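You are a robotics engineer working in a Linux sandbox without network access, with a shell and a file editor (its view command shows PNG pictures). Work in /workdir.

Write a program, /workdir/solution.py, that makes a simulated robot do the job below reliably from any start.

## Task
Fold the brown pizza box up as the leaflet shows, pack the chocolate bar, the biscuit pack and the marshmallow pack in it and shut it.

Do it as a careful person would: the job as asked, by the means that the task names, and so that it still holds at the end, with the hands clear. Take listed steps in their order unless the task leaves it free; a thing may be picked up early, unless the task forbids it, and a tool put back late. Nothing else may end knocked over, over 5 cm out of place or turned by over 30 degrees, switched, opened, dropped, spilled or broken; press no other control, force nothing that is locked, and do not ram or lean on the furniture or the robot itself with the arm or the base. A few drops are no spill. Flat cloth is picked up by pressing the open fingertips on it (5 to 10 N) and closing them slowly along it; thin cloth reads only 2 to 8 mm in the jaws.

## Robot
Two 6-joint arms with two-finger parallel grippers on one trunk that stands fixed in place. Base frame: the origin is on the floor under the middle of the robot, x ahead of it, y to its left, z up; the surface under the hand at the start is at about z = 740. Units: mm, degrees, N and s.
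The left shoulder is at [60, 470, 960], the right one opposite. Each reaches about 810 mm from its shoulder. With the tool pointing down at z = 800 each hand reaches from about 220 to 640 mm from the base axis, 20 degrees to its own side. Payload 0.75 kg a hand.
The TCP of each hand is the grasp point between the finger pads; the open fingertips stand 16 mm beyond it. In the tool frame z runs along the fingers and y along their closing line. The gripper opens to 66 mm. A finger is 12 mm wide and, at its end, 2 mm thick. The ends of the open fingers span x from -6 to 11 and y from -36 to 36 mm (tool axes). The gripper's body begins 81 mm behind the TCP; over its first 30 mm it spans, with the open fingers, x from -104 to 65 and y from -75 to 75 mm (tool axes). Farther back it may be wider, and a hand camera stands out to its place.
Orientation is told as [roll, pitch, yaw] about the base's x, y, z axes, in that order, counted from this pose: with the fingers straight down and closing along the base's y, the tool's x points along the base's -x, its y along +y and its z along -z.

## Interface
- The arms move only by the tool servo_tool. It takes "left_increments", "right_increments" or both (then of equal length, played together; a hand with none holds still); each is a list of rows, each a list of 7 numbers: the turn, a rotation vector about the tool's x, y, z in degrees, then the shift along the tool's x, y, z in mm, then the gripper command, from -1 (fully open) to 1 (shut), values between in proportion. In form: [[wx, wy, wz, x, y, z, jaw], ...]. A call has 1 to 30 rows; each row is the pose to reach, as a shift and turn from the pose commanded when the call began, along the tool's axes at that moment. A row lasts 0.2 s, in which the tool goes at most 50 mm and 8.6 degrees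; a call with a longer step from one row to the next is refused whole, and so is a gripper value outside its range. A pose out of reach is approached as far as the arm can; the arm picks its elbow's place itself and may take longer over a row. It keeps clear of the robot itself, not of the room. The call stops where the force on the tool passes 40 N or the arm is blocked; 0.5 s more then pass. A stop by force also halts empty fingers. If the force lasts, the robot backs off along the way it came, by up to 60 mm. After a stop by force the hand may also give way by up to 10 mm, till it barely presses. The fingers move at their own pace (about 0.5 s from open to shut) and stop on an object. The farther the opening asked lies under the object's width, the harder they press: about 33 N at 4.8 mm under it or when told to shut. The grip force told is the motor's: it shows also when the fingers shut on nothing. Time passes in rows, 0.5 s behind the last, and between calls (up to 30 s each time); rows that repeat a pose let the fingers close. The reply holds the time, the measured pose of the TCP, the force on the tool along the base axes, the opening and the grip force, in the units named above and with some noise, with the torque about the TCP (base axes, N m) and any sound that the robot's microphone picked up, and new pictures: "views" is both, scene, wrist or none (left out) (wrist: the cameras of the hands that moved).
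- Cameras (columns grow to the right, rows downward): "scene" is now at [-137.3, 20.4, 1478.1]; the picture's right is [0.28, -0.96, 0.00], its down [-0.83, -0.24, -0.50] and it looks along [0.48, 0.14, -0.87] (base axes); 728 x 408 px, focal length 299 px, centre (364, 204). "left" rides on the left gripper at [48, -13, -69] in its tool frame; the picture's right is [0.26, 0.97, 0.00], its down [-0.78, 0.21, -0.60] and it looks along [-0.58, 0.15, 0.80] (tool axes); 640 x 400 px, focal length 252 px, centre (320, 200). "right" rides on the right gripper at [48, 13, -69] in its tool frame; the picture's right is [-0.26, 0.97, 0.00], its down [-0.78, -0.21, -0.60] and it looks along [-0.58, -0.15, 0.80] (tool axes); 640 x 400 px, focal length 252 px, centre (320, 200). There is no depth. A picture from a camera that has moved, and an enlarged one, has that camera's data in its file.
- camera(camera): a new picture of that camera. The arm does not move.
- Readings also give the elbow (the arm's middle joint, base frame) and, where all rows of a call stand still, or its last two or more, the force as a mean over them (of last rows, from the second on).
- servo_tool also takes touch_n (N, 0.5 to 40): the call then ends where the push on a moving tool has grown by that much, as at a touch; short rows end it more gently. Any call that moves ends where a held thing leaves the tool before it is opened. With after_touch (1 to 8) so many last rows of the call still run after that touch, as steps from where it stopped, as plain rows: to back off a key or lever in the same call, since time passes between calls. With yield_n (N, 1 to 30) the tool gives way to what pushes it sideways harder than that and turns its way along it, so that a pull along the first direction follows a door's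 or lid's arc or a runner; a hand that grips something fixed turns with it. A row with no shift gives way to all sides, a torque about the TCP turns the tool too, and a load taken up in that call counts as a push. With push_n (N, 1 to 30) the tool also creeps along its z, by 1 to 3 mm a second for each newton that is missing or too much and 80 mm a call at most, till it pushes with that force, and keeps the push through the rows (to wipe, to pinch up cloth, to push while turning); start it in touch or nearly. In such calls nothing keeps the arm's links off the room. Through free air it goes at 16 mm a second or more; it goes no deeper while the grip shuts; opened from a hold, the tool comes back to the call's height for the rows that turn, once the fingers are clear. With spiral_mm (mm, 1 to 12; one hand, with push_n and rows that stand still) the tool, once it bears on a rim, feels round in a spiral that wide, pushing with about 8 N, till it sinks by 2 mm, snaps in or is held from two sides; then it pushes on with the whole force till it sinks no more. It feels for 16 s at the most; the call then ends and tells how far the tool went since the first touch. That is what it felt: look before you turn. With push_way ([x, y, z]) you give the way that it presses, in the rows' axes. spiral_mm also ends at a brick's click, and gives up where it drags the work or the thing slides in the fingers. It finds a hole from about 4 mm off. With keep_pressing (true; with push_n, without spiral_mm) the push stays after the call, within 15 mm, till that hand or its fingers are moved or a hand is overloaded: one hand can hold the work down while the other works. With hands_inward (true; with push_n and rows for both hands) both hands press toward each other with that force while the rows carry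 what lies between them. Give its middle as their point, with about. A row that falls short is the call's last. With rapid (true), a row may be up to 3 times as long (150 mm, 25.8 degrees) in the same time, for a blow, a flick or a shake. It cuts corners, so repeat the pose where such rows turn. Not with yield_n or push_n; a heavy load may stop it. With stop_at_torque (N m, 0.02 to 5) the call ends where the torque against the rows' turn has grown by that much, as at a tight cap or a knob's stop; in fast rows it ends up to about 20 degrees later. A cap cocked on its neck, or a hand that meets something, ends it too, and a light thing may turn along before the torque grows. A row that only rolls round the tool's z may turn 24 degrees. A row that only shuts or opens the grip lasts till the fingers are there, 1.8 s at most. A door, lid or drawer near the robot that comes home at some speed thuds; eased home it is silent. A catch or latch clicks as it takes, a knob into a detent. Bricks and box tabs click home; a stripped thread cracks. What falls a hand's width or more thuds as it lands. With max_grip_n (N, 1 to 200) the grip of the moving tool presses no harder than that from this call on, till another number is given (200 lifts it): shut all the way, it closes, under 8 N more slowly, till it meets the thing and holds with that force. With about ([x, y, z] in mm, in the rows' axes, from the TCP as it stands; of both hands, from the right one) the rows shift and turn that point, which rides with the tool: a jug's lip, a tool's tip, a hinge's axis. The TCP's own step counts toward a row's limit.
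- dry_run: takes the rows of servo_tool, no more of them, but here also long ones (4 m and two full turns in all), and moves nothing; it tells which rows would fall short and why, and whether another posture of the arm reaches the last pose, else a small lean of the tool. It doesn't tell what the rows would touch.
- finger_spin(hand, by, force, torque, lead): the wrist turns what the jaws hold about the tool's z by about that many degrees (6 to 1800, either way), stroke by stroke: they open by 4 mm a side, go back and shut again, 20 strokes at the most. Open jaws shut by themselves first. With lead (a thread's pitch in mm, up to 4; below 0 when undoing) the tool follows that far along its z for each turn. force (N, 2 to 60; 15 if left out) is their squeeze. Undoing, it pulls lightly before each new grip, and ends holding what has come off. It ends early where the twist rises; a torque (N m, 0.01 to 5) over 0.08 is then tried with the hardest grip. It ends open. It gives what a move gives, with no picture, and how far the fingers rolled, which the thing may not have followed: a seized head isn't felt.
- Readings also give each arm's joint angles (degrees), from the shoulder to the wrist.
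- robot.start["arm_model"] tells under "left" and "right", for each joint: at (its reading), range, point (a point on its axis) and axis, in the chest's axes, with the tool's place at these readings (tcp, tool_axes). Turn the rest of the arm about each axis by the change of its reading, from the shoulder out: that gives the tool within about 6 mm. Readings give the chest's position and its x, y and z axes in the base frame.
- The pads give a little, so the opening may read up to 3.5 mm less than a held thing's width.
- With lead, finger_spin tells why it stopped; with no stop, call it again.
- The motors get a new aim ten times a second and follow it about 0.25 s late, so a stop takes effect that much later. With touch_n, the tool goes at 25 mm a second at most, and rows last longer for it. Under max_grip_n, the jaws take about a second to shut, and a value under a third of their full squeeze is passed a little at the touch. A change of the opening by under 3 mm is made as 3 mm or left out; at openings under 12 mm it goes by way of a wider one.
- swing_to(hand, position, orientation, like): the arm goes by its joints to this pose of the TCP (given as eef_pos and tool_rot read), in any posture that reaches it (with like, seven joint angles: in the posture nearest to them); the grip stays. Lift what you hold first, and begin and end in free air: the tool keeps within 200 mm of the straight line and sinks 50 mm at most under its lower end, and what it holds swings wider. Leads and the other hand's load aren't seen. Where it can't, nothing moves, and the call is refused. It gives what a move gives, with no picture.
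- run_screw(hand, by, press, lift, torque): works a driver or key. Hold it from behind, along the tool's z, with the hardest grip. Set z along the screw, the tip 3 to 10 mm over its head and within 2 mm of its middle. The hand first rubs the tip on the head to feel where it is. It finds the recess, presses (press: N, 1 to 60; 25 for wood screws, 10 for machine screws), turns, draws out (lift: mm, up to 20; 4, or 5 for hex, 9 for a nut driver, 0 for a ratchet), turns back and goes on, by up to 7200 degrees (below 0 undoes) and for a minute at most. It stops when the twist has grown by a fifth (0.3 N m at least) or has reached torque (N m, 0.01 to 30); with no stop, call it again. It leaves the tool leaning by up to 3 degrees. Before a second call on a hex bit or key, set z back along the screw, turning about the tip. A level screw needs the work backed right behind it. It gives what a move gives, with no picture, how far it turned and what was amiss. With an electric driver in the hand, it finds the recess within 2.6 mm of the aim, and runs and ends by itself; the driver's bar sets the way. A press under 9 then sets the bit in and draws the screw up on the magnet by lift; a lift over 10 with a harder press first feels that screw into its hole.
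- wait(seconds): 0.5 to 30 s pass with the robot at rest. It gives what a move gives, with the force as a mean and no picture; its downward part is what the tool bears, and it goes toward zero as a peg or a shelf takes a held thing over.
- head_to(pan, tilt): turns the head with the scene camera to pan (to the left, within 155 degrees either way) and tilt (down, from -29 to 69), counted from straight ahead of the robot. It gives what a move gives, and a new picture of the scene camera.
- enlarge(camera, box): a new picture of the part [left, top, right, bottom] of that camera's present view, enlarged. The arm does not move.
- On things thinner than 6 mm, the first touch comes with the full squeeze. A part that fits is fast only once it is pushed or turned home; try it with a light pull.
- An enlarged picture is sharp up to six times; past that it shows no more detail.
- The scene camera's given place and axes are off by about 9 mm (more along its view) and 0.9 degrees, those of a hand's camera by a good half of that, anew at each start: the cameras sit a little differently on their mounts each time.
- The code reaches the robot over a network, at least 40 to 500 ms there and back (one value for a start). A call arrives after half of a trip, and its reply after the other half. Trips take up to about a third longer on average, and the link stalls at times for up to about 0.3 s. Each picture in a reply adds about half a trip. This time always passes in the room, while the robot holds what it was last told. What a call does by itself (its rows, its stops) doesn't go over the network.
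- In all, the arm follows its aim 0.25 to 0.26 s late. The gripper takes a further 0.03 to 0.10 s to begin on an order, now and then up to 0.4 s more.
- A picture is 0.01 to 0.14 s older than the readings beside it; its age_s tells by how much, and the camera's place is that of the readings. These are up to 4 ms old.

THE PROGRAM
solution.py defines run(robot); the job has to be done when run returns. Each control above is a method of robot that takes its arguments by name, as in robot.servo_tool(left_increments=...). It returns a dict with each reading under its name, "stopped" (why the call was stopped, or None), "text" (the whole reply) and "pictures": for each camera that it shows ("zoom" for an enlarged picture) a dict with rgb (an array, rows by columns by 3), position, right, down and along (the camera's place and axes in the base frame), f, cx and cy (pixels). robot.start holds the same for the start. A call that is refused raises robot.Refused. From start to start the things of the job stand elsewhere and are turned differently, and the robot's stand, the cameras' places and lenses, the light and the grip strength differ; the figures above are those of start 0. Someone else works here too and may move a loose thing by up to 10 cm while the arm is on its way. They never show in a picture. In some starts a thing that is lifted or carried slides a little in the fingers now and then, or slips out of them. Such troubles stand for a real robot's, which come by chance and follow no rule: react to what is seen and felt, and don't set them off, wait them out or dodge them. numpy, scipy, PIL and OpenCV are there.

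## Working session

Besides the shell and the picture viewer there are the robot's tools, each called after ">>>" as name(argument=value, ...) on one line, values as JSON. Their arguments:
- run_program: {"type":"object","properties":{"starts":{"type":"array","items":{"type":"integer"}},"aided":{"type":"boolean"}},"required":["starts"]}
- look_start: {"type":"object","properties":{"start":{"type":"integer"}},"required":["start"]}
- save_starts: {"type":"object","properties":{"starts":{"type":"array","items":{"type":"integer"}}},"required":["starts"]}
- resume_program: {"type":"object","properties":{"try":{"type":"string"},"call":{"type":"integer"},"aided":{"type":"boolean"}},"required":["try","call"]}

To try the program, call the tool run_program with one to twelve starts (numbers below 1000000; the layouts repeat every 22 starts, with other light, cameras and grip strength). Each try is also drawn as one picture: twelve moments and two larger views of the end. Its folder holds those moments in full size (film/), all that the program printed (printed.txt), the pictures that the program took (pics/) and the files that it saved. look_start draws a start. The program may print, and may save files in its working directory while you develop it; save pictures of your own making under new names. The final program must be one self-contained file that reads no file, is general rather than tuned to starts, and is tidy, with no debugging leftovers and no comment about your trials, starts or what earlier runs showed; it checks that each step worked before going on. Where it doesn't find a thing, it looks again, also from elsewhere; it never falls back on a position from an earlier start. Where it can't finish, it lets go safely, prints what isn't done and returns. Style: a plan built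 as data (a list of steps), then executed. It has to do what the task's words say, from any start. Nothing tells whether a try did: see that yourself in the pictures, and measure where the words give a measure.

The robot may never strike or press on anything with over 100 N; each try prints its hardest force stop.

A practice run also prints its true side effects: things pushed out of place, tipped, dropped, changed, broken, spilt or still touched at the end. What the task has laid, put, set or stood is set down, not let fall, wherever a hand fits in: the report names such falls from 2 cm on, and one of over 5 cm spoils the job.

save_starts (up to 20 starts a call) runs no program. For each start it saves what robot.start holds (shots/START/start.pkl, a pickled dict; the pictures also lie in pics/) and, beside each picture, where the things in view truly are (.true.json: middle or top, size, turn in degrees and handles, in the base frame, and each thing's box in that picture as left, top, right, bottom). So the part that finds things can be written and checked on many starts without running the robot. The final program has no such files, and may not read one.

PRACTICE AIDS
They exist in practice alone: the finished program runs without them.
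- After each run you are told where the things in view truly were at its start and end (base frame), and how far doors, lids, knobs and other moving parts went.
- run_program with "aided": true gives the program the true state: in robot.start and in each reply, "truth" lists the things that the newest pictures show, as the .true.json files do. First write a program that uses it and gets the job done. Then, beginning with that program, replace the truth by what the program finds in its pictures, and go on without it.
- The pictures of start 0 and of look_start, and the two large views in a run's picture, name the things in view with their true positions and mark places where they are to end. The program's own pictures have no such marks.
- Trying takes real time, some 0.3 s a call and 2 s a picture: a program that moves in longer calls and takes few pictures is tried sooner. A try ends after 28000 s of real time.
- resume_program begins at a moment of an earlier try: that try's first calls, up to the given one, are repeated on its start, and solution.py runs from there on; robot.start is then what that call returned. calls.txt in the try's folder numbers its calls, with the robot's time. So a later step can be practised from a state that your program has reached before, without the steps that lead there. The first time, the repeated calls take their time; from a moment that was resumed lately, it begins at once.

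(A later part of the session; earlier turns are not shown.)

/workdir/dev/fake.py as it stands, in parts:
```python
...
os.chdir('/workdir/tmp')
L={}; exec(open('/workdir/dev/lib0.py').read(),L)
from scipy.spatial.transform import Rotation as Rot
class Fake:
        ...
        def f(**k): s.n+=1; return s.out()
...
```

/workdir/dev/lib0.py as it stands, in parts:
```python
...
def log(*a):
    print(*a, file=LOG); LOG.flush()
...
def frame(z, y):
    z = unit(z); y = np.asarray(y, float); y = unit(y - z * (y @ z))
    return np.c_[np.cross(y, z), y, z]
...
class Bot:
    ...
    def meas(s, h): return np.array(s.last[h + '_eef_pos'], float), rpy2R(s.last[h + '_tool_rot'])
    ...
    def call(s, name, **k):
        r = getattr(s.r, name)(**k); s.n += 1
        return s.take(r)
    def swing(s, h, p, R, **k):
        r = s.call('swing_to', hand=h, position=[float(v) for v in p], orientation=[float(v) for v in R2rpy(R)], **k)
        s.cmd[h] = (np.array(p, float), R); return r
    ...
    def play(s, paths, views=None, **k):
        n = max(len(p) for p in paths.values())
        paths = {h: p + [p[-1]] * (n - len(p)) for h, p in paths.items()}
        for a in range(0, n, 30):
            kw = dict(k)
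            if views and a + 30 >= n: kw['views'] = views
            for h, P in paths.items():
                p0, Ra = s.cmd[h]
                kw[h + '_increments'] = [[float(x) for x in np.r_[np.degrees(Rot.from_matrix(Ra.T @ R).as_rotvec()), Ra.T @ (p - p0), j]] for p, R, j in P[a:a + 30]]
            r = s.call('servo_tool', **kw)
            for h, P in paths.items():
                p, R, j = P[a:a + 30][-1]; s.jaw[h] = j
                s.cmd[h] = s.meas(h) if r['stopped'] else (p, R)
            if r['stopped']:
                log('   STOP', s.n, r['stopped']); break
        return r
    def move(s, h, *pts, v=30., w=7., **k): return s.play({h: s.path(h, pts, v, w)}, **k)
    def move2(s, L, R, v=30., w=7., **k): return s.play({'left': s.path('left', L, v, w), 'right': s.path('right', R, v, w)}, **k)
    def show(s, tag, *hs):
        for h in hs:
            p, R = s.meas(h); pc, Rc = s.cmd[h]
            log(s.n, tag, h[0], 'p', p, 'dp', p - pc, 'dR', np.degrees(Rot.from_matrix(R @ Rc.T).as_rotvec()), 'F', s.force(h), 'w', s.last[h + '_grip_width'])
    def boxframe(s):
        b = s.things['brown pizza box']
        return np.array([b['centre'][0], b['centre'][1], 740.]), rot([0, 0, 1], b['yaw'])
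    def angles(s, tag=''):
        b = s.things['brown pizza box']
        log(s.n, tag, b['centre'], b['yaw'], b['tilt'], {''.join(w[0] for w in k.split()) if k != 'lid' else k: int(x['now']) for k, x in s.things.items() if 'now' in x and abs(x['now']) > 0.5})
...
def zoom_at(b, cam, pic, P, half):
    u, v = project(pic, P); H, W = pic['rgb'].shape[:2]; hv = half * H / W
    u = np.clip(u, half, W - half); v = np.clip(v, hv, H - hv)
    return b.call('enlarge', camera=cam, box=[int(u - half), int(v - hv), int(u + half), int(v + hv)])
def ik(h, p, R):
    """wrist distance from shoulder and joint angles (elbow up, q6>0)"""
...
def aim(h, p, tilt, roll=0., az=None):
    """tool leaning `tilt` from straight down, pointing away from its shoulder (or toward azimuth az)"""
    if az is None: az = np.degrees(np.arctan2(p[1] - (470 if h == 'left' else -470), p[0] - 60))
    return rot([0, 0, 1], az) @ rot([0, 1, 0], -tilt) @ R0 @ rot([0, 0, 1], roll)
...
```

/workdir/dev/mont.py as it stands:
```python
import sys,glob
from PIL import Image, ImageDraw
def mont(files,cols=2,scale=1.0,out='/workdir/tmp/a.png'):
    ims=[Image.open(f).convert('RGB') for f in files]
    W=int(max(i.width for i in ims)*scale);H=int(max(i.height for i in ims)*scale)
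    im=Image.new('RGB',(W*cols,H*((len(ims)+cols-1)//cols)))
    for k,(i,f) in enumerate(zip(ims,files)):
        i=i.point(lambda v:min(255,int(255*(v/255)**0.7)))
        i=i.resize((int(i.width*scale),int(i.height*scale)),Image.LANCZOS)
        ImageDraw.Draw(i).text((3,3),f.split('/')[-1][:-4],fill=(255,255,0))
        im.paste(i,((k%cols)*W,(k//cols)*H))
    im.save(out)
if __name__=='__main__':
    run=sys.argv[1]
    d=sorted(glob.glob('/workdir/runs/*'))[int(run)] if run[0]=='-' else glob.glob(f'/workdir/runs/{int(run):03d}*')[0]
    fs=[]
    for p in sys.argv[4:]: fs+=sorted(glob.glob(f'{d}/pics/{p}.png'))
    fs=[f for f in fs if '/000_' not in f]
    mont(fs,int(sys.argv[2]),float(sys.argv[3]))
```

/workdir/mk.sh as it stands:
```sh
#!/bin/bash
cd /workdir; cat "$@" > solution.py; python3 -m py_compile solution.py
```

```bash
cd /workdir; d=$(ls -d runs/* | tail -1); ls $d; cut -c1-400 $d/log.txt; python3 dev/mont.py -1 2 1 '*right' '*zoom'
```

```text
calls.txt
film
film.png
log.txt
pics
printed.txt
solution.py
3 top r p [296.5  76.7 905.1] dp [ 1.6 -2.7 -4.9] dR [-0.8  0.3 -0.3] F [0.5 0.7 1.8] w 65.9
5 top r p [ 303.2 -119.1  897.7] dp [ -1.1  -0.5 -13.3] dR [-1.4  1.   0. ] F [ 3.9  4.6 -0.9] w 65.9
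7 top r p [ 312.2 -298.2  904.3] dp [-1.6  0.2 -6.7] dR [-0.9  1.1 -0.2] F [4.  2.3 0.1] w 65.9
10 m r p [ 300.8 -197.8  989.4] dp [  0.8   2.2 -10.6] dR [-1.   0.7 -0.2] F [5.  4.2 0.6] w 65.9
12 m r p [ 299. -199.  990.] dp [ -1.   1. -10.] dR [-1.2  1.  -0. ] F [ 0.8  2.1 -1.7] w 0.0
14 m r p [ 299.3 -200.9  990.6] dp [-0.7 -0.9 -9.4] dR [-1.3  1.2 -0.1] F [ 1.2  1.9 -0.6] w 0.0
16 m r p [ 299.4 -200.9  990.8] dp [-0.6 -0.9 -9.2] dR [-1.2  1.2 -0. ] F [ 0.7  0.  -1.3] w 65.9
18 m r p [ 357.9 -204.   989.1] dp [ -2.1  -4.  -10.9] dR [-1.   1.4 -0.1] F [-0.5 -0.9 -1.7] w 0.0
19 m r p [ 514.9 -253.8  792.5] dp [-5.1 -3.8 -7.5] dR [-0.5  1.2 -0.4] F [-5.3 -3.1  1.4] w 0.0
   STOP 20 stopped in row 11 (right hand): the force on the tool changed by as much as was asked; the commanded pose now lies on the row's line, as far along as the tool got
20 touch r p [ 518.7 -252.1  754.8] dp [0. 0. 0.] dR [0. 0. 0.] F [0.3 0.7 2.3] w 0.0
time_s: 28.5
left_eef_pos: [328.9, 449.9, 994.8]
left_tool_rot: [0.1, 0.8, -0.1]
left_contact_force: [1.6, -0.2, 1.2]
left_wrist_torque: [0.03, 0.15, -0.03]
left_grip_width: 65.9
left_grasp_force: 0.0
left_joint angles: [4.3, -14.8, 0.0, 118.4, 0.0, 77.3, 4.2]
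left_elbow: [40.9, 471.2, 1265.0]
right ['stopped', 'text', 'time_s', 'left_eef_pos', 'left_tool_rot', 'left_contact_force', 'left_wrist_torque', 'left_grip_width', 'left_grasp_force', 'left_joint angles', 'left_elbow', 'right_eef_pos', 'right_tool_rot', 'right_contact_force', 'right_wrist_torque', 'right_grip_width', 'right_grasp_force', 'right_joint angles', 'right_elbow', "right joints allow a turn about the tool's z of", 'ches
21 press r p [ 518.6 -252.2  754.9] dp [-0.1 -0.1  3.1] dR [0. 0. 0.] F [2.3 1.5 0.3] w 0.0
22 press r p [ 518.7 -252.2  754.9] dp [ 0.  -0.1  6.1] dR [-0.1  0.   0.1] F [-1.6 -0.9  4.1] w 0.0
23 press r p [ 518.7 -252.2  754.9] dp [ 0.  -0.1  9.1] dR [-0.1  0.   0.1] F [-4.1 -1.4  6.7] w 0.0
24 press r p [ 518.8 -252.2  754.8] dp [ 0.1 -0.1 12. ] dR [-0.1 -0.1  0.1] F [-6.3 -4.2 11.9] w 0.0
25 m r p [ 512.2 -253.3  788.1] dp [ -7.8  -3.3 -11.9] dR [-1.   1.8  0.3] F [ 1.1 -0.3 -3.4] w 0.0
26 [2, 0, 0] r p [ 515.  -252.1  792. ] dp [-7.  -2.1 -8. ] dR [-0.9  1.6  0.3] F [-0.2 -0.1 -3.1] w 0.0
27 [2, 0, 0] r p [ 517.4 -250.8  795. ] dp [-6.6 -0.8 -5. ] dR [-0.8  1.3  0.3] F [-1.7 -0.1 -2.3] w 0.0
28 [2, 0, 0] r p [ 520.3 -250.3  797.4] dp [-5.7 -0.3 -2.6] dR [-0.6  0.9  0.3] F [-4.4 -2.5 -0.8] w 0.0
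29 [2, 0, 0] r p [ 523.1 -250.4  800.2] dp [-4.9 -0.4  0.2] dR [-0.4  0.7  0.3] F [-4.9 -1.4  0.2] w 0.0
30 [-2, 0, 0] r p [ 523.1 -250.4  800.2] dp [-2.9 -0.4  0.2] dR [-0.4  0.7  0.3] F [ 2.1  0.8 -0.1] w 0.0
31 [-2, 0, 0] r p [ 521.4 -251.1  798. ] dp [-2.6 -1.1 -2. ] dR [-0.5  0.9  0.3] F [ 3.7  2.7 -0.4] w 0.0
32 [-2, 0, 0] r p [ 518.4 -252.8  795. ] dp [-3.6 -2.8 -5. ] dR [-0.7  1.3  0.3] F [ 6.1  2.8 -1.5] w 0.0
33 [-2, 0, 0] r p [ 515.8 -253.1  792.8] dp [-4.2 -3.1 -7.2] dR [-0.8  1.5  0.4] F [ 6.   3.4 -1.6] w 0.0
34 [0, 2, 0] r p [ 514.9 -251.2  792.7] dp [-5.1 -3.2 -7.3] dR [-0.9  1.5  0.4] F [ 0.9  0.8 -3.1] w 0.0
35 [0, 2, 0] r p [ 515.1 -249.   793.9] dp [-4.9 -3.  -6.1] dR [-0.8  1.5  0.4] F [-0.9  0.  -1.8] w 0.0
36 [0, 2, 0] r p [ 514.1 -247.1  794. ] dp [-5.9 -3.1 -6. ] dR [-0.8  1.4  0.3] F [-0.9 -0.9 -1.9] w 0.0
37 [0, -2, 0] r p [ 514.2 -247.   794.2] dp [-5.8 -1.  -5.8] dR [-0.8  1.4  0.3] F [ 2.6  0.9 -0.5] w 0.0
38 [0, -2, 0] r p [ 515.  -247.9  794.3] dp [-5.   0.1 -5.7] dR [-0.8  1.3  0.3] F [ 4.4  2.1 -1. ] w 0.0
39 [0, -2, 0] r p [ 514.7 -249.9  793.2] dp [-5.3  0.1 -6.8] dR [-0.8  1.4  0.3] F [ 6.6  2.9 -1.6] w 0.0
40 [0, 0, -2] r p [ 514.8 -249.9  793.3] dp [-5.2  0.1 -4.7] dR [-0.8  1.4  0.3] F [ 2.6  1.3 -1.1] w 0.0
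41 [0, 0, -2] r p [ 515.  -249.9  792.9] dp [-5.   0.1 -3.1] dR [-0.7  1.3  0.3] F [ 5.5  3.3 -0.5] w 0.0
42 [0, 0, -2] r p [ 515.7 -249.6  792.9] dp [-4.3  0.4 -1.1] dR [-0.6  1.   0.3] F [ 3.5  1.3 -0.3] w 0.0
43 [0, 0, -2] r p [ 516.4 -249.3  792.6] dp [-3.6  0.7  0.6] dR [-0.5  0.8  0.3] F [3.  0.7 0. ] w 0.0
44 [0, 0, -2] r p [ 516.4 -249.2  792. ] dp [-3.6  0.8  2. ] dR [-0.4  0.7  0.3] F [1.3 1.2 0.3] w 0.0
45 [0, 0, 2] r p [ 516.4 -249.2  791.9] dp [-3.6  0.8 -0.1] dR [-0.4  0.7  0.3] F [ 0.7  0.4 -0.9] w 0.0
46 [0, 0, 2] r p [ 515.8 -249.6  791.6] dp [-4.2  0.4 -2.4] dR [-0.5  0.8  0.3] F [ 1.7  1.  -0.6] w 0.0
47 [0, 0, 2] r p [ 514.8 -250.   791.9] dp [-5.2  0.  -4.1] dR [-0.7  1.1  0.3] F [ 1.  -0.1 -1.3] w 0.0
```

View /workdir/tmp/a.png

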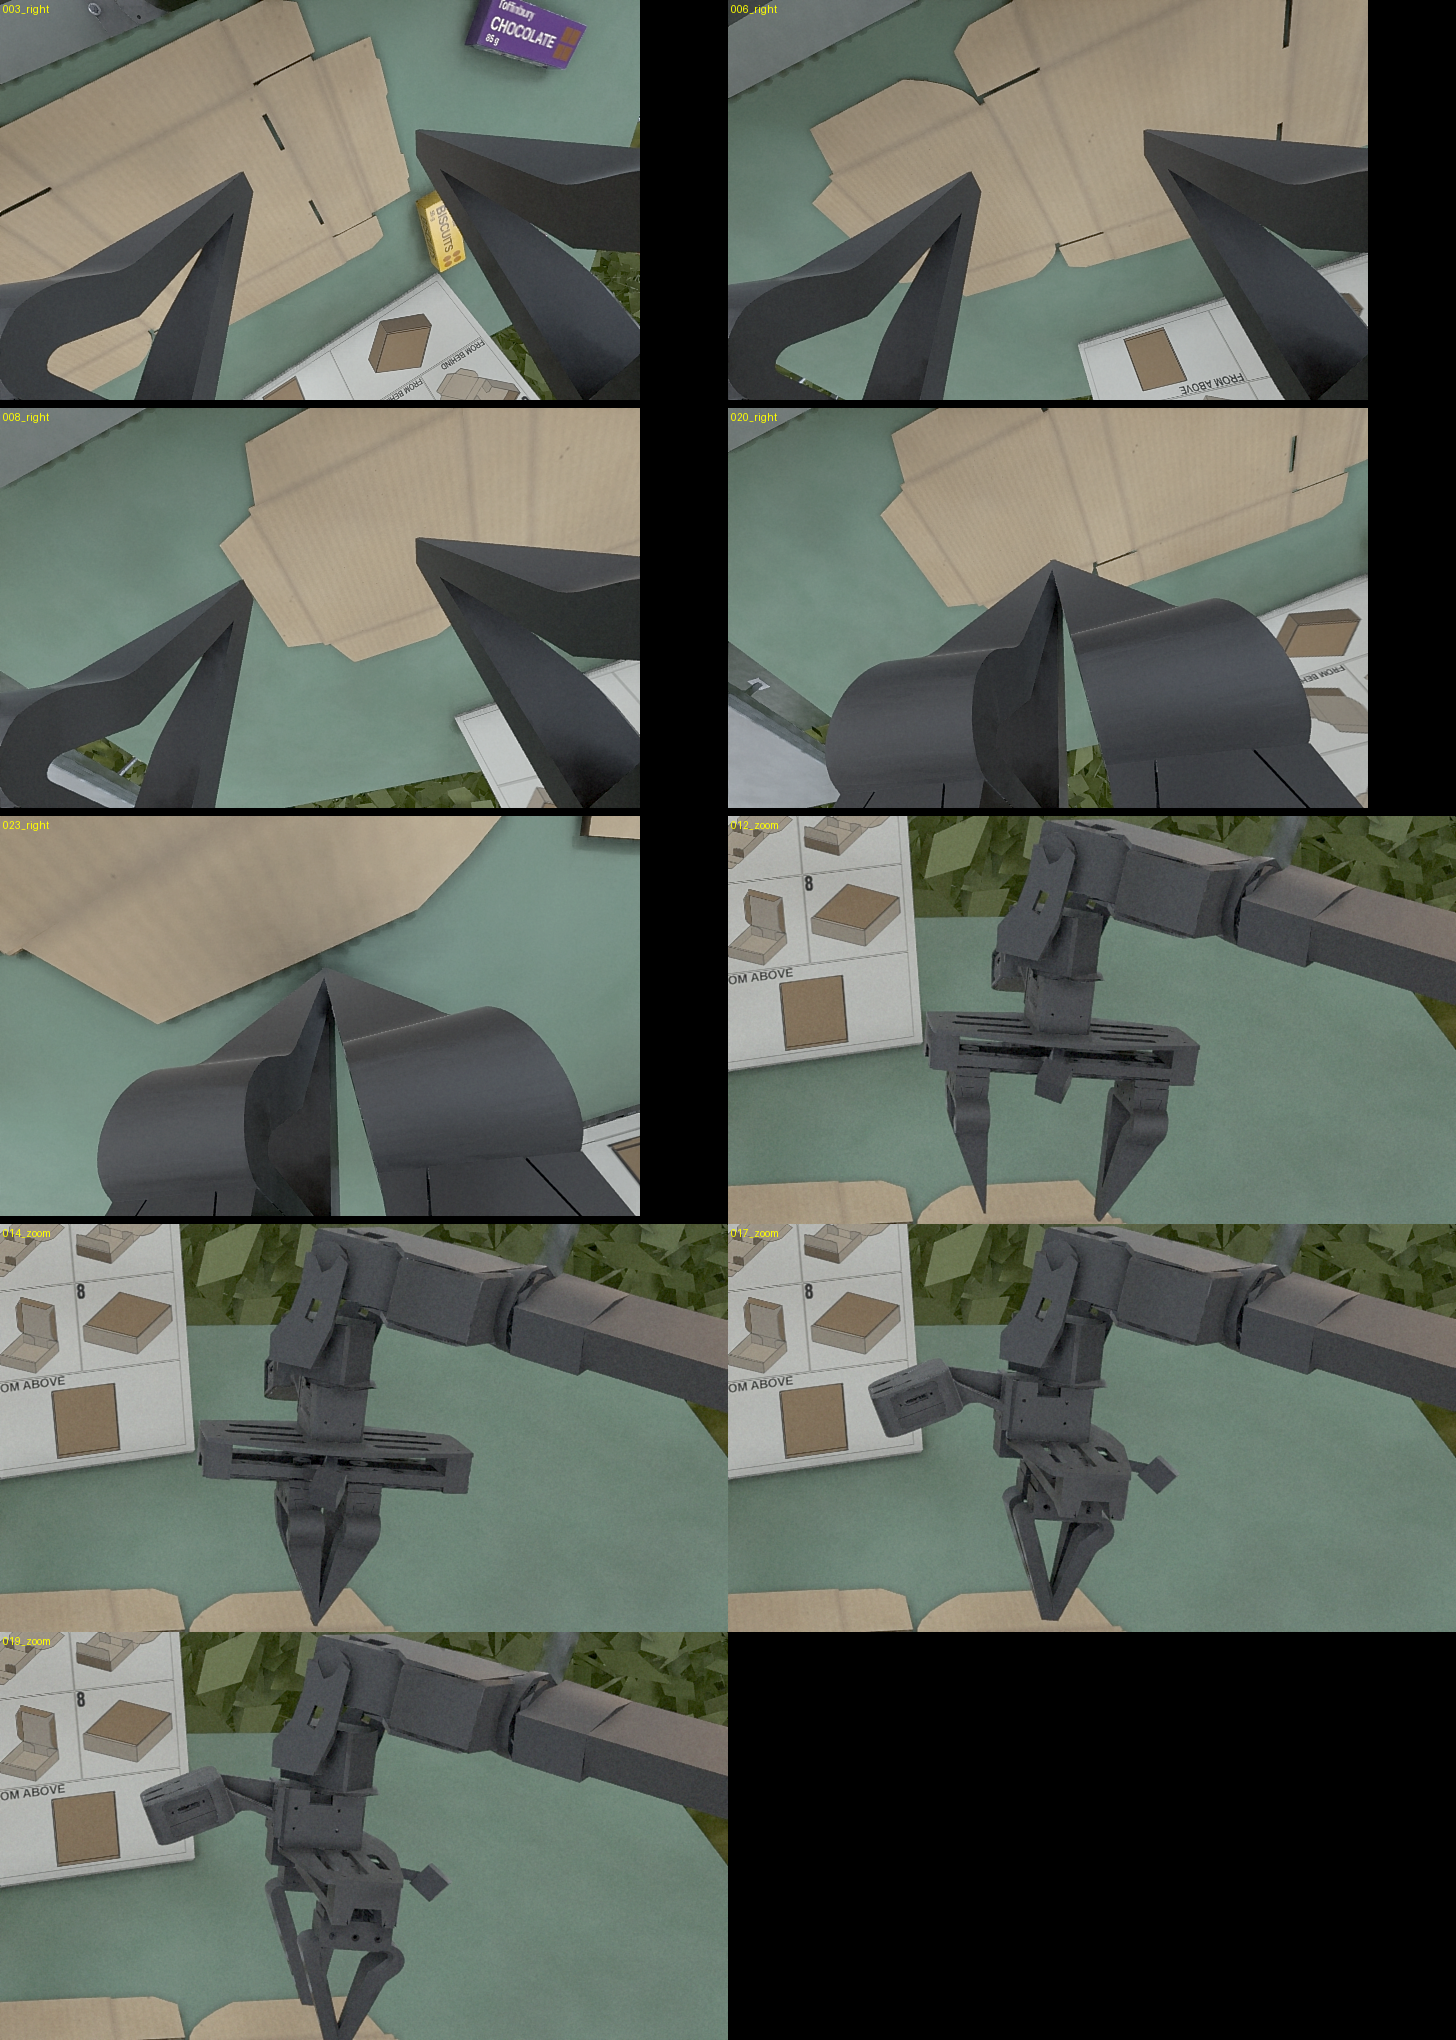

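```bash
cd /workdir
cat > dev/vis0.py <<'E'
import numpy as np, cv2, json, glob
from scipy.spatial.transform import Rotation as Rot
np.set_printoptions(precision=1, suppress=True, linewidth=200)
def load(f):
    p=json.load(open(f[:-4]+'.json')); p['rgb']=cv2.imread(f)[:,:,::-1].copy(); return p
def project(p, P):
    d = np.asarray(P, float) - p['position']; z = d @ np.array(p['along'])
    return np.stack([p['cx'] + p['f'] * (d @ np.array(p['right'])) / z, p['cy'] + p['f'] * (d @ np.array(p['down'])) / z], -1)
def rect(p,c,yaw,s=2,Yr=(-230,400),Xr=(-170,170),z=743):
    Y,X=np.meshgrid(np.arange(Yr[0],Yr[1],1/s),np.arange(Xr[0],Xr[1],1/s)); a=np.radians(yaw)
    P=np.stack([c[0]+X*np.cos(a)-Y*np.sin(a),c[1]+X*np.sin(a)+Y*np.cos(a),X*0+z],-1)
    uv=project(p,P).astype(np.float32)-0.5
    return cv2.remap(p['rgb'],uv[...,0],uv[...,1],cv2.INTER_CUBIC)
E
cat > dev/t.py <<'E'
exec(open('/workdir/dev/vis0.py').read())
ims=[rect(load('runs/003_start0/pics/009_zoom.png'),(374,-32),157)]
for n in ('003','006'): ims.append(rect(load(f'runs/006_start1/pics/{n}_right.png'),(362,-20),-177))
for im in ims:
    im[:]=(255*(im/255)**.6).astype(np.uint8)
    for Y in (-154.2,-147.7,-96.6,96.7,147.5,331): cv2.line(im,(int((Y+230)*2),0),(int((Y+230)*2),680),(255,0,0),1)
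    for X in (-91.5,91.5,143,-143): cv2.line(im,(0,int((X+170)*2)),(1260,int((X+170)*2)),(255,0,0),1)
cv2.imwrite('tmp/a.png',np.vstack(ims)[:,:,::-1])
E
python3 dev/t.py
```

```text
(no output)
```

View /workdir/tmp/a.png

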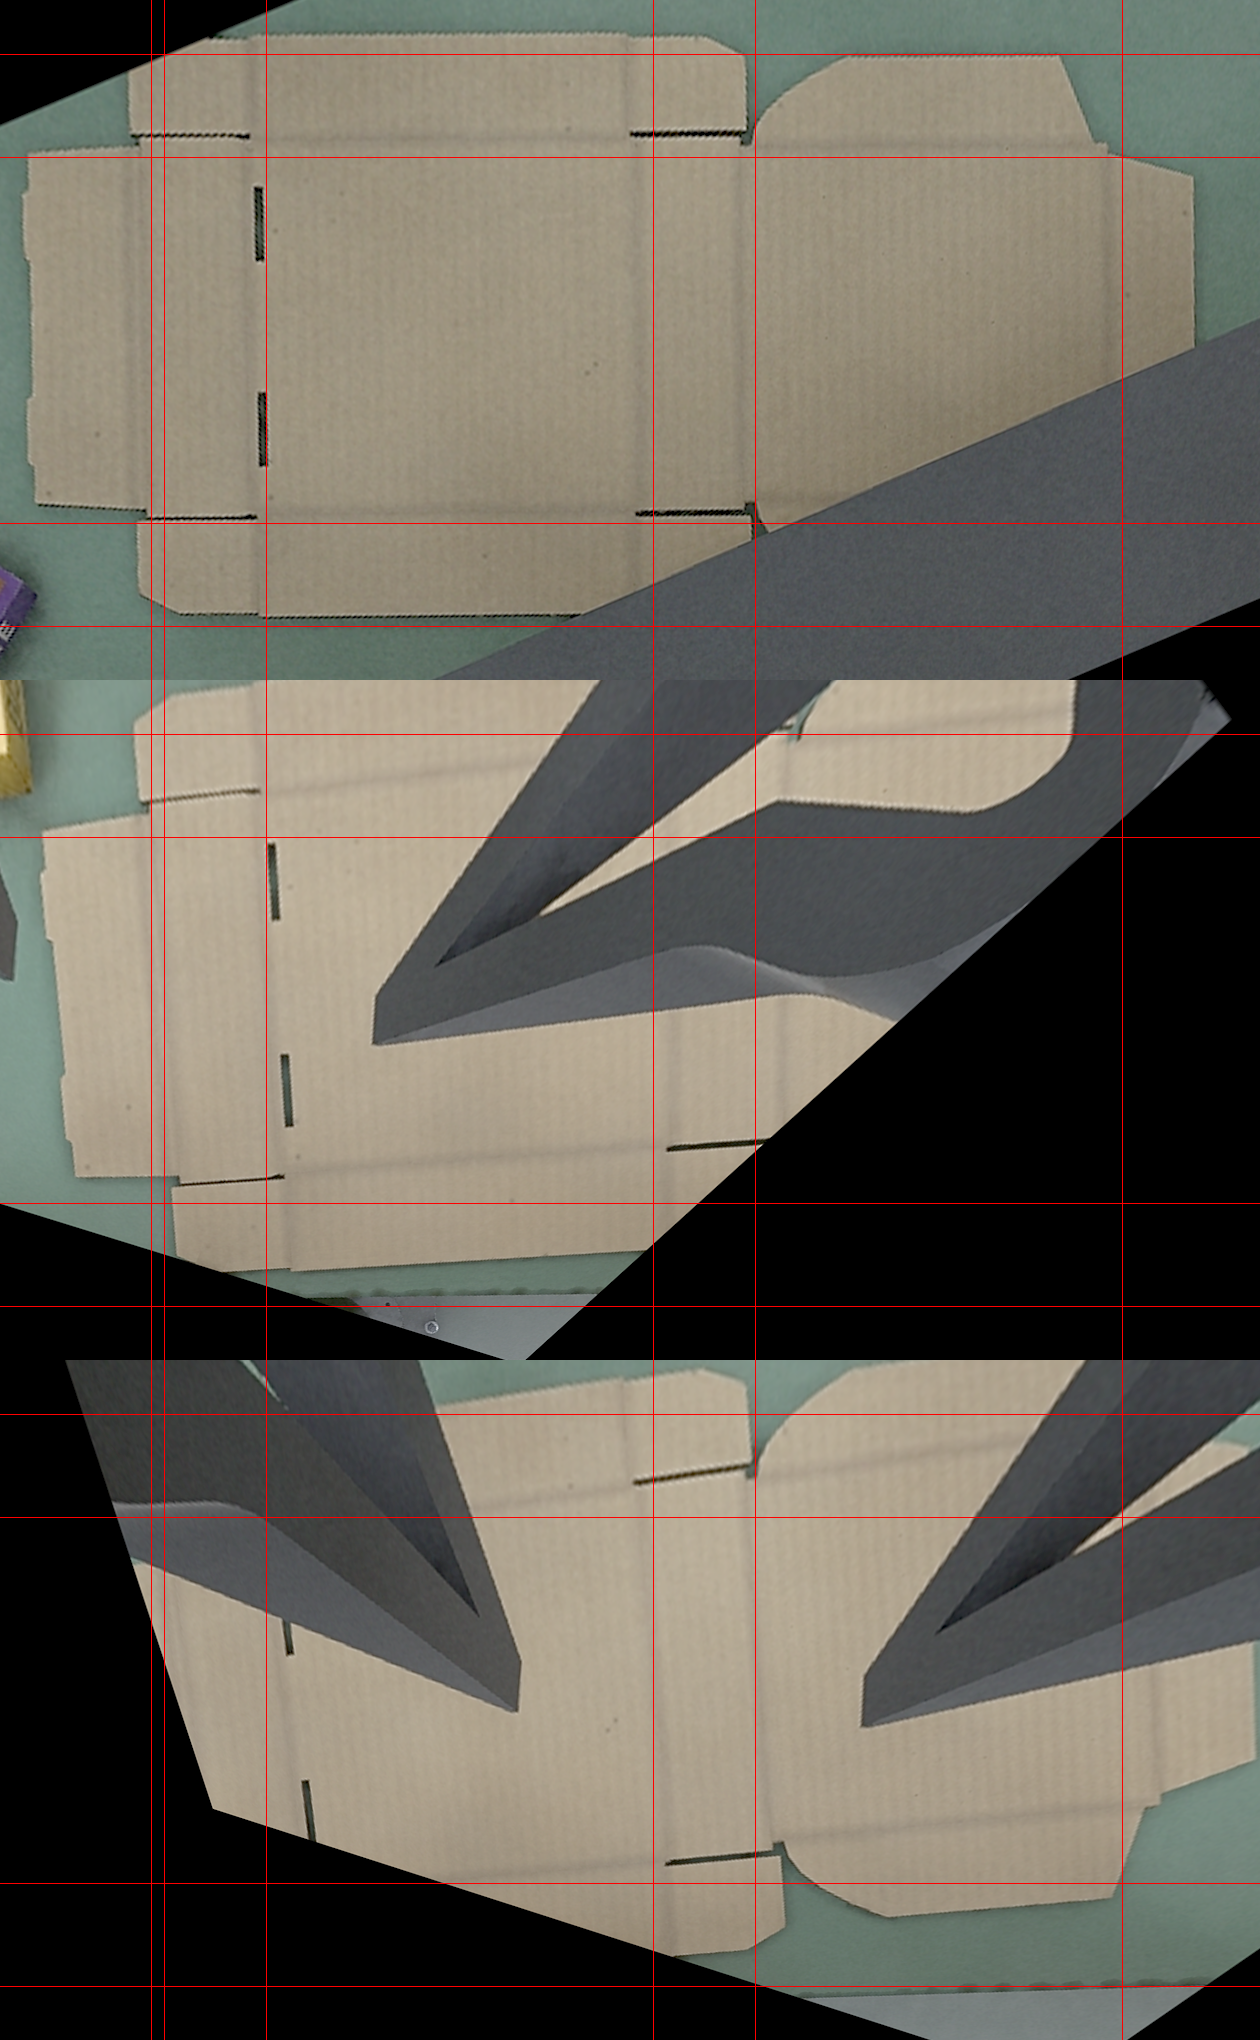

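```bash
cd /workdir; python3 - <<'E'
s=open('dev/lib0.py').read()
s=s.replace("""                s.cmd[h] = s.meas(h) if r['stopped'] else (p, R)
""","""                if r['stopped']:
                    Q = [s.cmd[h] + (j,)] + P[a:a + 30]; m = s.meas(h)[0]; best = None
                    for (pa, Ra, _), (pb, Rb, _) in zip(Q, Q[1:]):
                        d = pb - pa; t = np.clip((m - pa) @ d / max(d @ d, 1e-9), 0, 1); e = np.linalg.norm(pa + t * d - m)
                        if best is None or e < best[0]: best = (e, pa + t * d, Rb)
                    p, R = best[1:]
                s.cmd[h] = (p, R)
""").replace("log('   STOP', s.n, r['stopped'])","log('   STOP', s.n, r['stopped'][:110])")
open('dev/lib0.py','w').write(s)
E
cat > dev/e2.py <<'E'
def main(b):
    c,B=b.boxframe()
    W=lambda *P: c+B@np.array(P,float)
    def tcp(P,R,y=0): return W(*P)-R@[2.5,y,16]
    pic=b.call('head_to',pan=0,tilt=55)['pictures']['scene']
    def look(tag):
        zoom_at(b,'scene',pic,W(80,0,20),75); b.angles(tag)
    RL=aim('left',W(30,-50,0),30)
    b.move('right',([330,-250,1000],))
    b.swing('left',tcp((30,-50,80),RL),RL)
    b.move('left',(tcp((30,-50,30),RL),None,1))
    b.move('left',(tcp((30,-50,-20),RL),),v=5,touch_n=4); b.show('touch','left')
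    b.move('left',(b.cmd['left'][0]-[0,0,12],)); b.show('press','left')
    t=np.radians(35)
    R=frame(B@[-np.sin(t),-0.25,-np.cos(t)],B@[-1,0,0])
    b.swing('right',tcp((160,40,80),R),R)
    b.move('right',(tcp((160,40,30),R),None,1))
    b.move('right',(tcp((160,40,-20),R),),v=5,touch_n=3); b.show('touch','right')
    p0=b.cmd['right'][0]; log('tip',B.T@(b.meas('right')[0]+R@[2.5,0,16]-c))
    look('down')
    for d in ((-8,0),(-16,0),(-22,0),(-28,0),(-28,4),(-28,8),(-29,14),(-32,22)):
        b.move('right',(p0+B@[d[0],0,d[1]],),v=4); b.show(str(d),'right'); look(str(d))
    for a in (45,60,75,90):
        x,z=91.5+35*np.cos(np.radians(a)),35*np.sin(np.radians(a))
        b.move('right',(tcp((x,40,z+5),R),),v=5); b.show(str(a),'right'); look(str(a))
    b.move('right',(tcp((165,40,40),R),),v=8); look('rel')
    b.call('wait',seconds=5); look('5s')
    b.call('wait',seconds=30); look('35s')
E
./mk.sh dev/lib0.py dev/e2.py; python3 dev/fake.py 3
```

```text
start 3 calls 40
```

>>> run_program(starts=[3], aided=true)

```text
start 3: the program ran to its end; ended at 78 s after 40 calls; force stops 0; side effects: treat box is still touched; picture: runs/007_start3/film.png
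truly, at the start (base frame, mm): brown pizza box middle [472.0, -42.0, 741.0], turned -180.0 degrees; chocolate bar middle [362.0, 315.0, 748.0], turned -61.0 degrees; brown pizza box inside top [472.0, -44.0, 743.0], turned -180.0 degrees; biscuit pack middle [511.0, 312.0, 751.0], turned -92.0 degrees; marshmallow pack middle [621.0, 256.0, 751.0], turned 51.0 degrees; brown pizza box right side middle [355.0, -43.0, 741.0], turned to 0.0 degrees (shut 90.0, open 0.0); brown pizza box right back ear middle [356.0, -165.0, 741.0], turned to 0.0 degrees (shut 90.0, open 0.0); brown pizza box back wall middle [473.0, -165.0, 741.0], turned to -0.0 degrees (shut 90.0, open 0.0); brown pizza box right front ear middle [354.0, 79.0, 741.0], turned to -0.0 degrees (shut 90.0, open 0.0); brown pizza box right lid wing middle [367.0, -286.0, 741.0], turned to 0.0 degrees (shut 90.0, open 0.0); brown pizza box front wall middle [471.0, 80.0, 741.0], turned to -0.0 degrees (shut 90.0, open 0.0); brown pizza box inner wall middle [471.0, 137.0, 741.0], turned to 0.0 degrees (shut 90.0, open 0.0); brown pizza box wall top middle [471.0, 109.0, 741.0], turned to -0.0 degrees (shut 90.0, open 0.0); brown pizza box lid middle [474.0, -282.0, 741.0], turned to -0.0 degrees (shut 90.0, open 0.0); brown pizza box left side middle [589.0, -41.0, 741.0], turned to 0.0 degrees (shut 90.0, open 0.0); brown pizza box left back ear middle [590.0, -163.0, 741.0], turned to 0.0 degrees (shut 90.0, open 0.0)
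truly, at the end (base frame, mm): brown pizza box middle [476.0, -45.0, 742.0], turned -180.0 degrees; chocolate bar middle [362.0, 315.0, 748.0], turned -61.0 degrees; brown pizza box inside top [476.0, -46.0, 743.0], turned -180.0 degrees; biscuit pack middle [511.0, 312.0, 751.0], turned -92.0 degrees; marshmallow pack middle [621.0, 256.0, 751.0], turned 51.0 degrees; brown pizza box front wall middle [475.0, 78.0, 742.0], turned to 0.0 degrees (shut 90.0, open 0.0); brown pizza box right side middle [359.0, -45.0, 741.0], turned to -0.0 degrees (shut 90.0, open 0.0); brown pizza box right front ear middle [358.0, 77.0, 742.0], turned to 0.0 degrees (shut 90.0, open 0.0); brown pizza box right back ear middle [359.0, -167.0, 742.0], turned to 0.0 degrees (shut 90.0, open 0.0); brown pizza box wall top middle [475.0, 107.0, 742.0], turned to -0.0 degrees (shut 90.0, open 0.0); brown pizza box inner wall middle [475.0, 135.0, 742.0], turned to -0.0 degrees (shut 90.0, open 0.0); brown pizza box left side middle [593.0, -44.0, 742.0], turned to 0.0 degrees (shut 90.0, open 0.0); brown pizza box left front ear middle [592.0, 78.0, 742.0], turned to 0.0 degrees (shut 90.0, open 0.0); brown pizza box back wall middle [476.0, -167.0, 741.0], turned to -0.0 degrees (shut 90.0, open 0.0); brown pizza box right lid wing middle [370.0, -288.0, 742.0], turned to 0.0 degrees (shut 90.0, open 0.0); brown pizza box left back ear middle [593.0, -166.0, 742.0], turned to 0.0 degrees (shut 90.0, open 0.0)
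truly, parts that move: brown pizza box right side turns from 90 (shut) to 0 (open) degrees: 0 at the start, 0 to 0 on the way, -0 at the end; brown pizza box right back ear turns from 90 (shut) to 0 (open) degrees: 0 at the start, 0 to 0 on the way, 0 at the end; brown pizza box back wall turns from 90 (shut) to 0 (open) degrees: -0 at the start, -0 to -0 on the way, -0 at the end; brown pizza box right front ear turns from 90 (shut) to 0 (open) degrees: -0 at the start, -0 to -0 on the way, 0 at the end; brown pizza box right lid wing turns from 90 (shut) to 0 (open) degrees: 0 at the start, 0 to 0 on the way, 0 at the end; brown pizza box front wall turns from 90 (shut) to 0 (open) degrees: -0 at the start, -0 to -0 on the way, 0 at the end; brown pizza box inner wall turns from 90 (shut) to 0 (open) degrees: 0 at the start, 0 to 0 on the way, -0 at the end; brown pizza box wall top turns from 90 (shut) to 0 (open) degrees: -0 at the start, -0 to -0 on the way, -0 at the end
```

```bash
cd /workdir; d=$(ls -d runs/* | tail -1); cut -c1-200 $d/log.txt; python3 dev/mont.py -1 4 0.5 '*zoom'
```

```text
   STOP 5 stopped in row 5 (left hand): the force on the tool changed by as much as was asked; the commanded pose now li
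5 touch l p [434.8  15.  761.8] dp [-3.5  2.5  0. ] dR [ 0.9  0.4 -0.1] F [ 1.  -0.2  1.1] w 0.0
6 press l p [435.9  13.3 761.7] dp [-2.4  0.8 11.9] dR [ 0.5  0.1 -0.1] F [-2.2  3.2  7.7] w 0.0
   STOP 9 stopped in row 6 (right hand): the force on the tool changed by as much as was asked; the commanded pose now l
9 touch r p [301.4 -92.3 756.5] dp [-1.7 -4.   0. ] dR [-1.1  0.   0.1] F [0.1 0.9 2. ] w 0.0
tip [161.7  44.    4.5]
10 down [474.0, -45.0, 741.0] -180.0 0 {}
11 (-8, 0) r p [301.6 -92.3 756.4] dp [-9.5 -4.  -0.1] dR [-1.2  0.2  0.5] F [-7.4 -7.5 10.8] w 0.0
12 (-8, 0) [474.0, -45.0, 742.0] -180.0 0 {}
13 (-16, 0) r p [317.3 -94.3 758.6] dp [-1.8 -6.   2.1] dR [-0.7  0.3 -0.6] F [-1.9 -3.3  2.5] w 0.0
14 (-16, 0) [474.0, -45.0, 741.0] -180.0 0 {}
15 (-22, 0) r p [321.7 -93.  759.2] dp [-3.4 -4.7  2.7] dR [-0.8  0.2 -0.1] F [-2.4 -3.8  4.6] w 0.0
16 (-22, 0) [475.0, -45.0, 742.0] -180.0 0 {}
17 (-28, 0) r p [325.4 -91.1 759.2] dp [-5.7 -2.8  2.7] dR [-0.7  0.2  0.2] F [-4.3 -3.6  3.4] w 0.0
18 (-28, 0) [476.0, -44.0, 742.0] -180.0 0 {}
19 (-28, 4) r p [326.8 -91.7 759.1] dp [-4.3 -3.4 -1.4] dR [-1.1  0.3  0.3] F [0.7 1.1 1.6] w 0.0
20 (-28, 4) [476.0, -44.0, 742.0] -180.0 0 {}
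21 (-28, 8) r p [326.2 -92.6 759.1] dp [-4.9 -4.3 -5.4] dR [-1.4  0.6  0.2] F [ 1.   1.6 -1.2] w 0.0
22 (-28, 8) [476.0, -45.0, 742.0] -180.0 0 {}
23 (-29, 14) r p [327.9 -94.2 762.5] dp [-4.2 -5.9 -8. ] dR [-1.6  0.8 -0.1] F [ 0.4  2.9 -3.7] w 0.0
24 (-29, 14) [476.0, -45.0, 742.0] -180.0 0 {}
25 (-32, 22) r p [330.1 -95.2 769.6] dp [-5.  -6.9 -8.9] dR [-1.9  0.9 -0. ] F [ 0.5  1.1 -3.1] w 0.0
26 (-32, 22) [476.0, -45.0, 742.0] -180.0 0 {}
27 45 r p [341.4 -97.1 772.6] dp [-5.4 -8.8 -9.1] dR [-2.1  0.9 -0.1] F [-0.7  0.5 -3.1] w 0.0
28 45 [476.0, -45.0, 742.0] -180.0 0 {}
29 60 r p [348.7 -97.5 776.8] dp [ -5.4  -9.2 -10.5] dR [-2.2  1.  -0.2] F [-0.7 -0.3 -4.3] w 0.0
30 60 [476.0, -45.0, 742.0] -180.0 0 {}
31 75 r p [356.4 -97.3 780.1] dp [ -6.1  -9.  -10.7] dR [-2.2  1.1 -0.2] F [-0.1  0.8 -2.7] w 0.0
32 75 [476.0, -45.0, 742.0] -180.0 0 {}
33 90 r p [366.6 -95.7 784.7] dp [-5.  -7.4 -7.3] dR [-1.7  0.9 -0.2] F [-1.7 -0.1 -1.3] w 0.0
34 90 [476.0, -45.0, 742.0] -180.0 0 {}
36 rel [476.0, -45.0, 742.0] -180.0 0 {}
38 5s [476.0, -45.0, 742.0] -180.0 0 {}
40 35s [476.0, -45.0, 742.0] -180.0 0 {}
```

View /workdir/tmp/a.png

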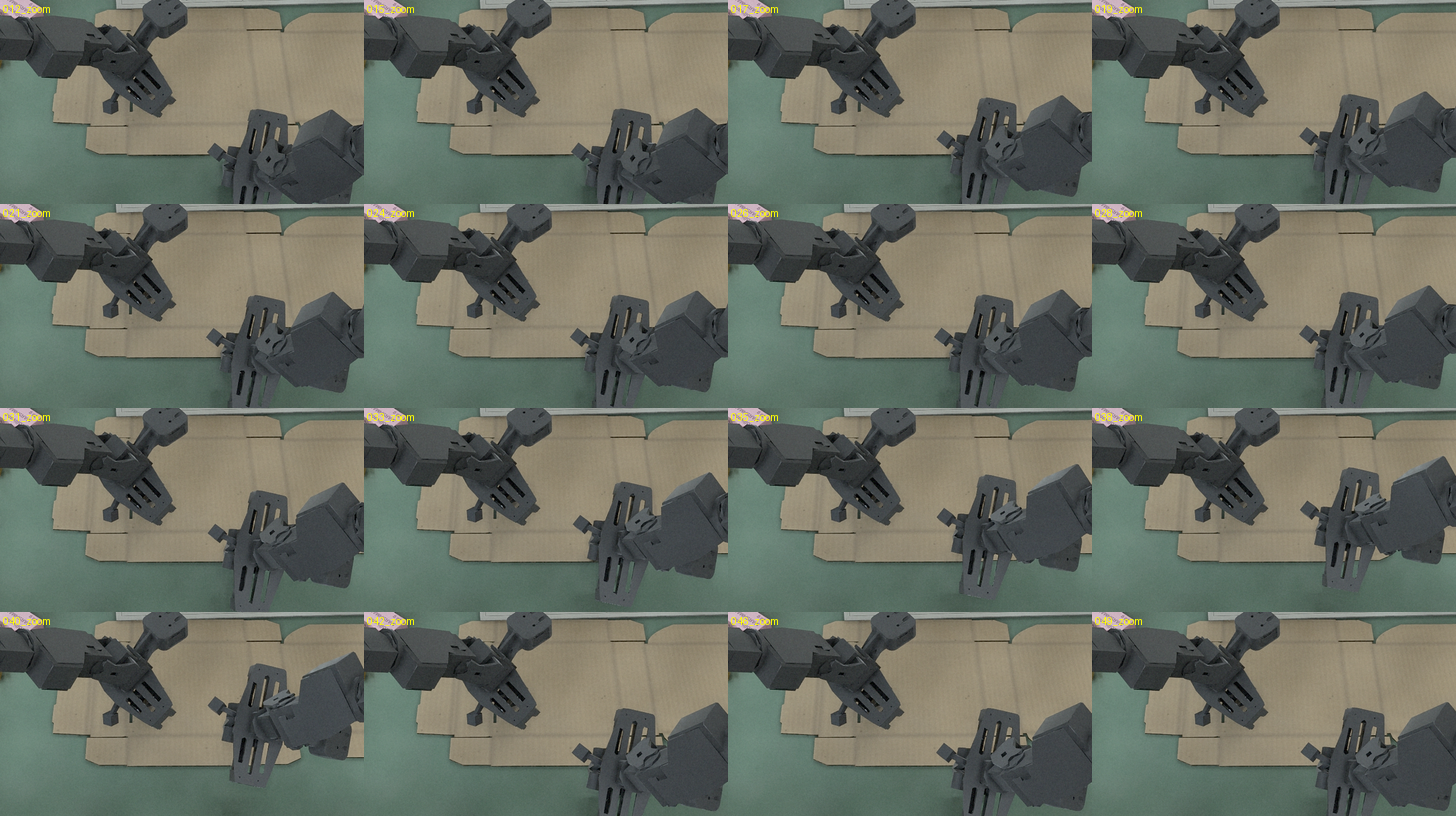

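```bash
cd /workdir; python3 -c "import mujoco" 2>&1 | tail -1; cat > dev/e3.py <<'E'
def main(b):
    c,B=b.boxframe()
    W=lambda *P: c+B@np.array(P,float)
    def tcp(P,R,y=0): return W(*P)-R@[2.5,y,16]
    pic=b.call('head_to',pan=0,tilt=55)['pictures']['scene']
    RL=aim('left',W(0,-60,0),35)
    b.move('right',([330,-250,1000],))
    b.swing('left',tcp((10,-60,80),RL),RL)
    b.move('left',(tcp((10,-60,30),RL),None,1))
    b.move('left',(tcp((10,-60,-20),RL),),v=5,touch_n=4); b.show('touch','left')
    b.move('left',(b.cmd['left'][0]-[0,0,15],)); b.show('press','left')
    t=np.radians(20)
    R=frame(B@[-np.sin(t),0,-np.cos(t)],B@[1,0,0])
    b.swing('right',tcp((155,60,80),R,33),R)
    b.move('right',(tcp((155,60,30),R,33),None,-1))
    b.move('right',(tcp((155,60,-20),R,33),),v=5,touch_n=2,views='wrist'); b.show('touch','right')
    p0=b.cmd['right'][0]+[0,0,2]; log('tip',B.T@(b.meas('right')[0]+R@[2.5,33,16]-c))
    for d in ((-6,0),(-12,0),(-18,0),(-24,0),(-24,4),(-24,8),(-25,12),(-27,18),(-30,24)):
        b.move('right',(p0+B@[d[0],0,d[1]],),v=3,views='wrist'); b.show(str(d),'right'); b.angles()
    for a in (45,60,75,90):
        x,z=91.5+35*np.cos(np.radians(a)),35*np.sin(np.radians(a))
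        b.move('right',(tcp((x-4,60,z+8),R,33),),v=5,views='wrist'); b.show(str(a),'right'); b.angles()
    b.move('right',(tcp((135,60,70),R,33),),v=8,views='wrist'); b.angles('rel')
    b.call('wait',seconds=30); b.call('camera',camera='right'); b.angles('30s')
E
./mk.sh dev/lib0.py dev/e3.py; python3 dev/fake.py 3
```

```text
start 3 calls 25
```

>>> run_program(starts=[3], aided=true)

```text
start 3: the program ran to its end; ended at 68 s after 25 calls; force stops 0; side effects: treat box is still touched; picture: runs/008_start3/film.png
truly, at the start (base frame, mm): brown pizza box middle [472.0, -42.0, 741.0], turned -180.0 degrees; chocolate bar middle [362.0, 315.0, 748.0], turned -61.0 degrees; brown pizza box inside top [472.0, -44.0, 743.0], turned -180.0 degrees; biscuit pack middle [511.0, 312.0, 751.0], turned -92.0 degrees; marshmallow pack middle [621.0, 256.0, 751.0], turned 51.0 degrees; brown pizza box right side middle [355.0, -43.0, 741.0], turned to 0.0 degrees (shut 90.0, open 0.0); brown pizza box right back ear middle [356.0, -165.0, 741.0], turned to 0.0 degrees (shut 90.0, open 0.0); brown pizza box back wall middle [473.0, -165.0, 741.0], turned to -0.0 degrees (shut 90.0, open 0.0); brown pizza box right front ear middle [354.0, 79.0, 741.0], turned to -0.0 degrees (shut 90.0, open 0.0); brown pizza box right lid wing middle [367.0, -286.0, 741.0], turned to 0.0 degrees (shut 90.0, open 0.0); brown pizza box front wall middle [471.0, 80.0, 741.0], turned to -0.0 degrees (shut 90.0, open 0.0); brown pizza box inner wall middle [471.0, 137.0, 741.0], turned to 0.0 degrees (shut 90.0, open 0.0); brown pizza box wall top middle [471.0, 109.0, 741.0], turned to -0.0 degrees (shut 90.0, open 0.0); brown pizza box lid middle [474.0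, -282.0, 741.0], turned to -0.0 degrees (shut 90.0, open 0.0); brown pizza box left side middle [589.0, -41.0, 741.0], turned to 0.0 degrees (shut 90.0, open 0.0); brown pizza box left back ear middle [590.0, -163.0, 741.0], turned to 0.0 degrees (shut 90.0, open 0.0)
truly, at the end (base frame, mm): brown pizza box middle [476.0, -47.0, 742.0], turned -180.0 degrees; chocolate bar middle [362.0, 315.0, 748.0], turned -61.0 degrees; brown pizza box inside top [476.0, -48.0, 743.0], turned -180.0 degrees; biscuit pack middle [511.0, 312.0, 751.0], turned -92.0 degrees; marshmallow pack middle [621.0, 256.0, 751.0], turned 51.0 degrees; brown pizza box front wall middle [475.0, 76.0, 742.0], turned to 0.0 degrees (shut 90.0, open 0.0); brown pizza box wall top middle [475.0, 105.0, 742.0], turned to -0.0 degrees (shut 90.0, open 0.0); brown pizza box right side middle [359.0, -47.0, 742.0], turned to 0.0 degrees (shut 90.0, open 0.0); brown pizza box right back ear middle [359.0, -169.0, 742.0], turned to 0.0 degrees (shut 90.0, open 0.0); brown pizza box right front ear middle [358.0, 76.0, 742.0], turned to 0.0 degrees (shut 90.0, open 0.0); brown pizza box inner wall middle [475.0, 133.0, 742.0], turned to -0.0 degrees (shut 90.0, open 0.0); brown pizza box left front ear middle [592.0, 76.0, 742.0], turned to 0.0 degrees (shut 90.0, open 0.0); brown pizza box left side middle [593.0, -46.0, 742.0], turned to 0.0 degrees (shut 90.0, open 0.0); brown pizza box back wall middle [476.0, -169.0, 741.0], turned to -0.0 degrees (shut 90.0, open 0.0); brown pizza box right lid wing middle [369.0, -290.0, 742.0], turned to 0.0 degrees (shut 90.0, open 0.0); brown pizza box lid middle [477.0, -286.0, 741.0], turned to 0.0 degrees (shut 90.0, open 0.0)
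truly, parts that move: brown pizza box right side turns from 90 (shut) to 0 (open) degrees: 0 at the start, 0 to 0 on the way, 0 at the end; brown pizza box right back ear turns from 90 (shut) to 0 (open) degrees: 0 at the start, 0 to 0 on the way, 0 at the end; brown pizza box back wall turns from 90 (shut) to 0 (open) degrees: -0 at the start, -0 to -0 on the way, -0 at the end; brown pizza box right front ear turns from 90 (shut) to 0 (open) degrees: -0 at the start, -0 to -0 on the way, 0 at the end; brown pizza box right lid wing turns from 90 (shut) to 0 (open) degrees: 0 at the start, 0 to 0 on the way, 0 at the end; brown pizza box front wall turns from 90 (shut) to 0 (open) degrees: -0 at the start, -0 to -0 on the way, 0 at the end; brown pizza box inner wall turns from 90 (shut) to 0 (open) degrees: 0 at the start, 0 to 0 on the way, -0 at the end; brown pizza box wall top turns from 90 (shut) to 0 (open) degrees: -0 at the start, -0 to -0 on the way, -0 at the end
```

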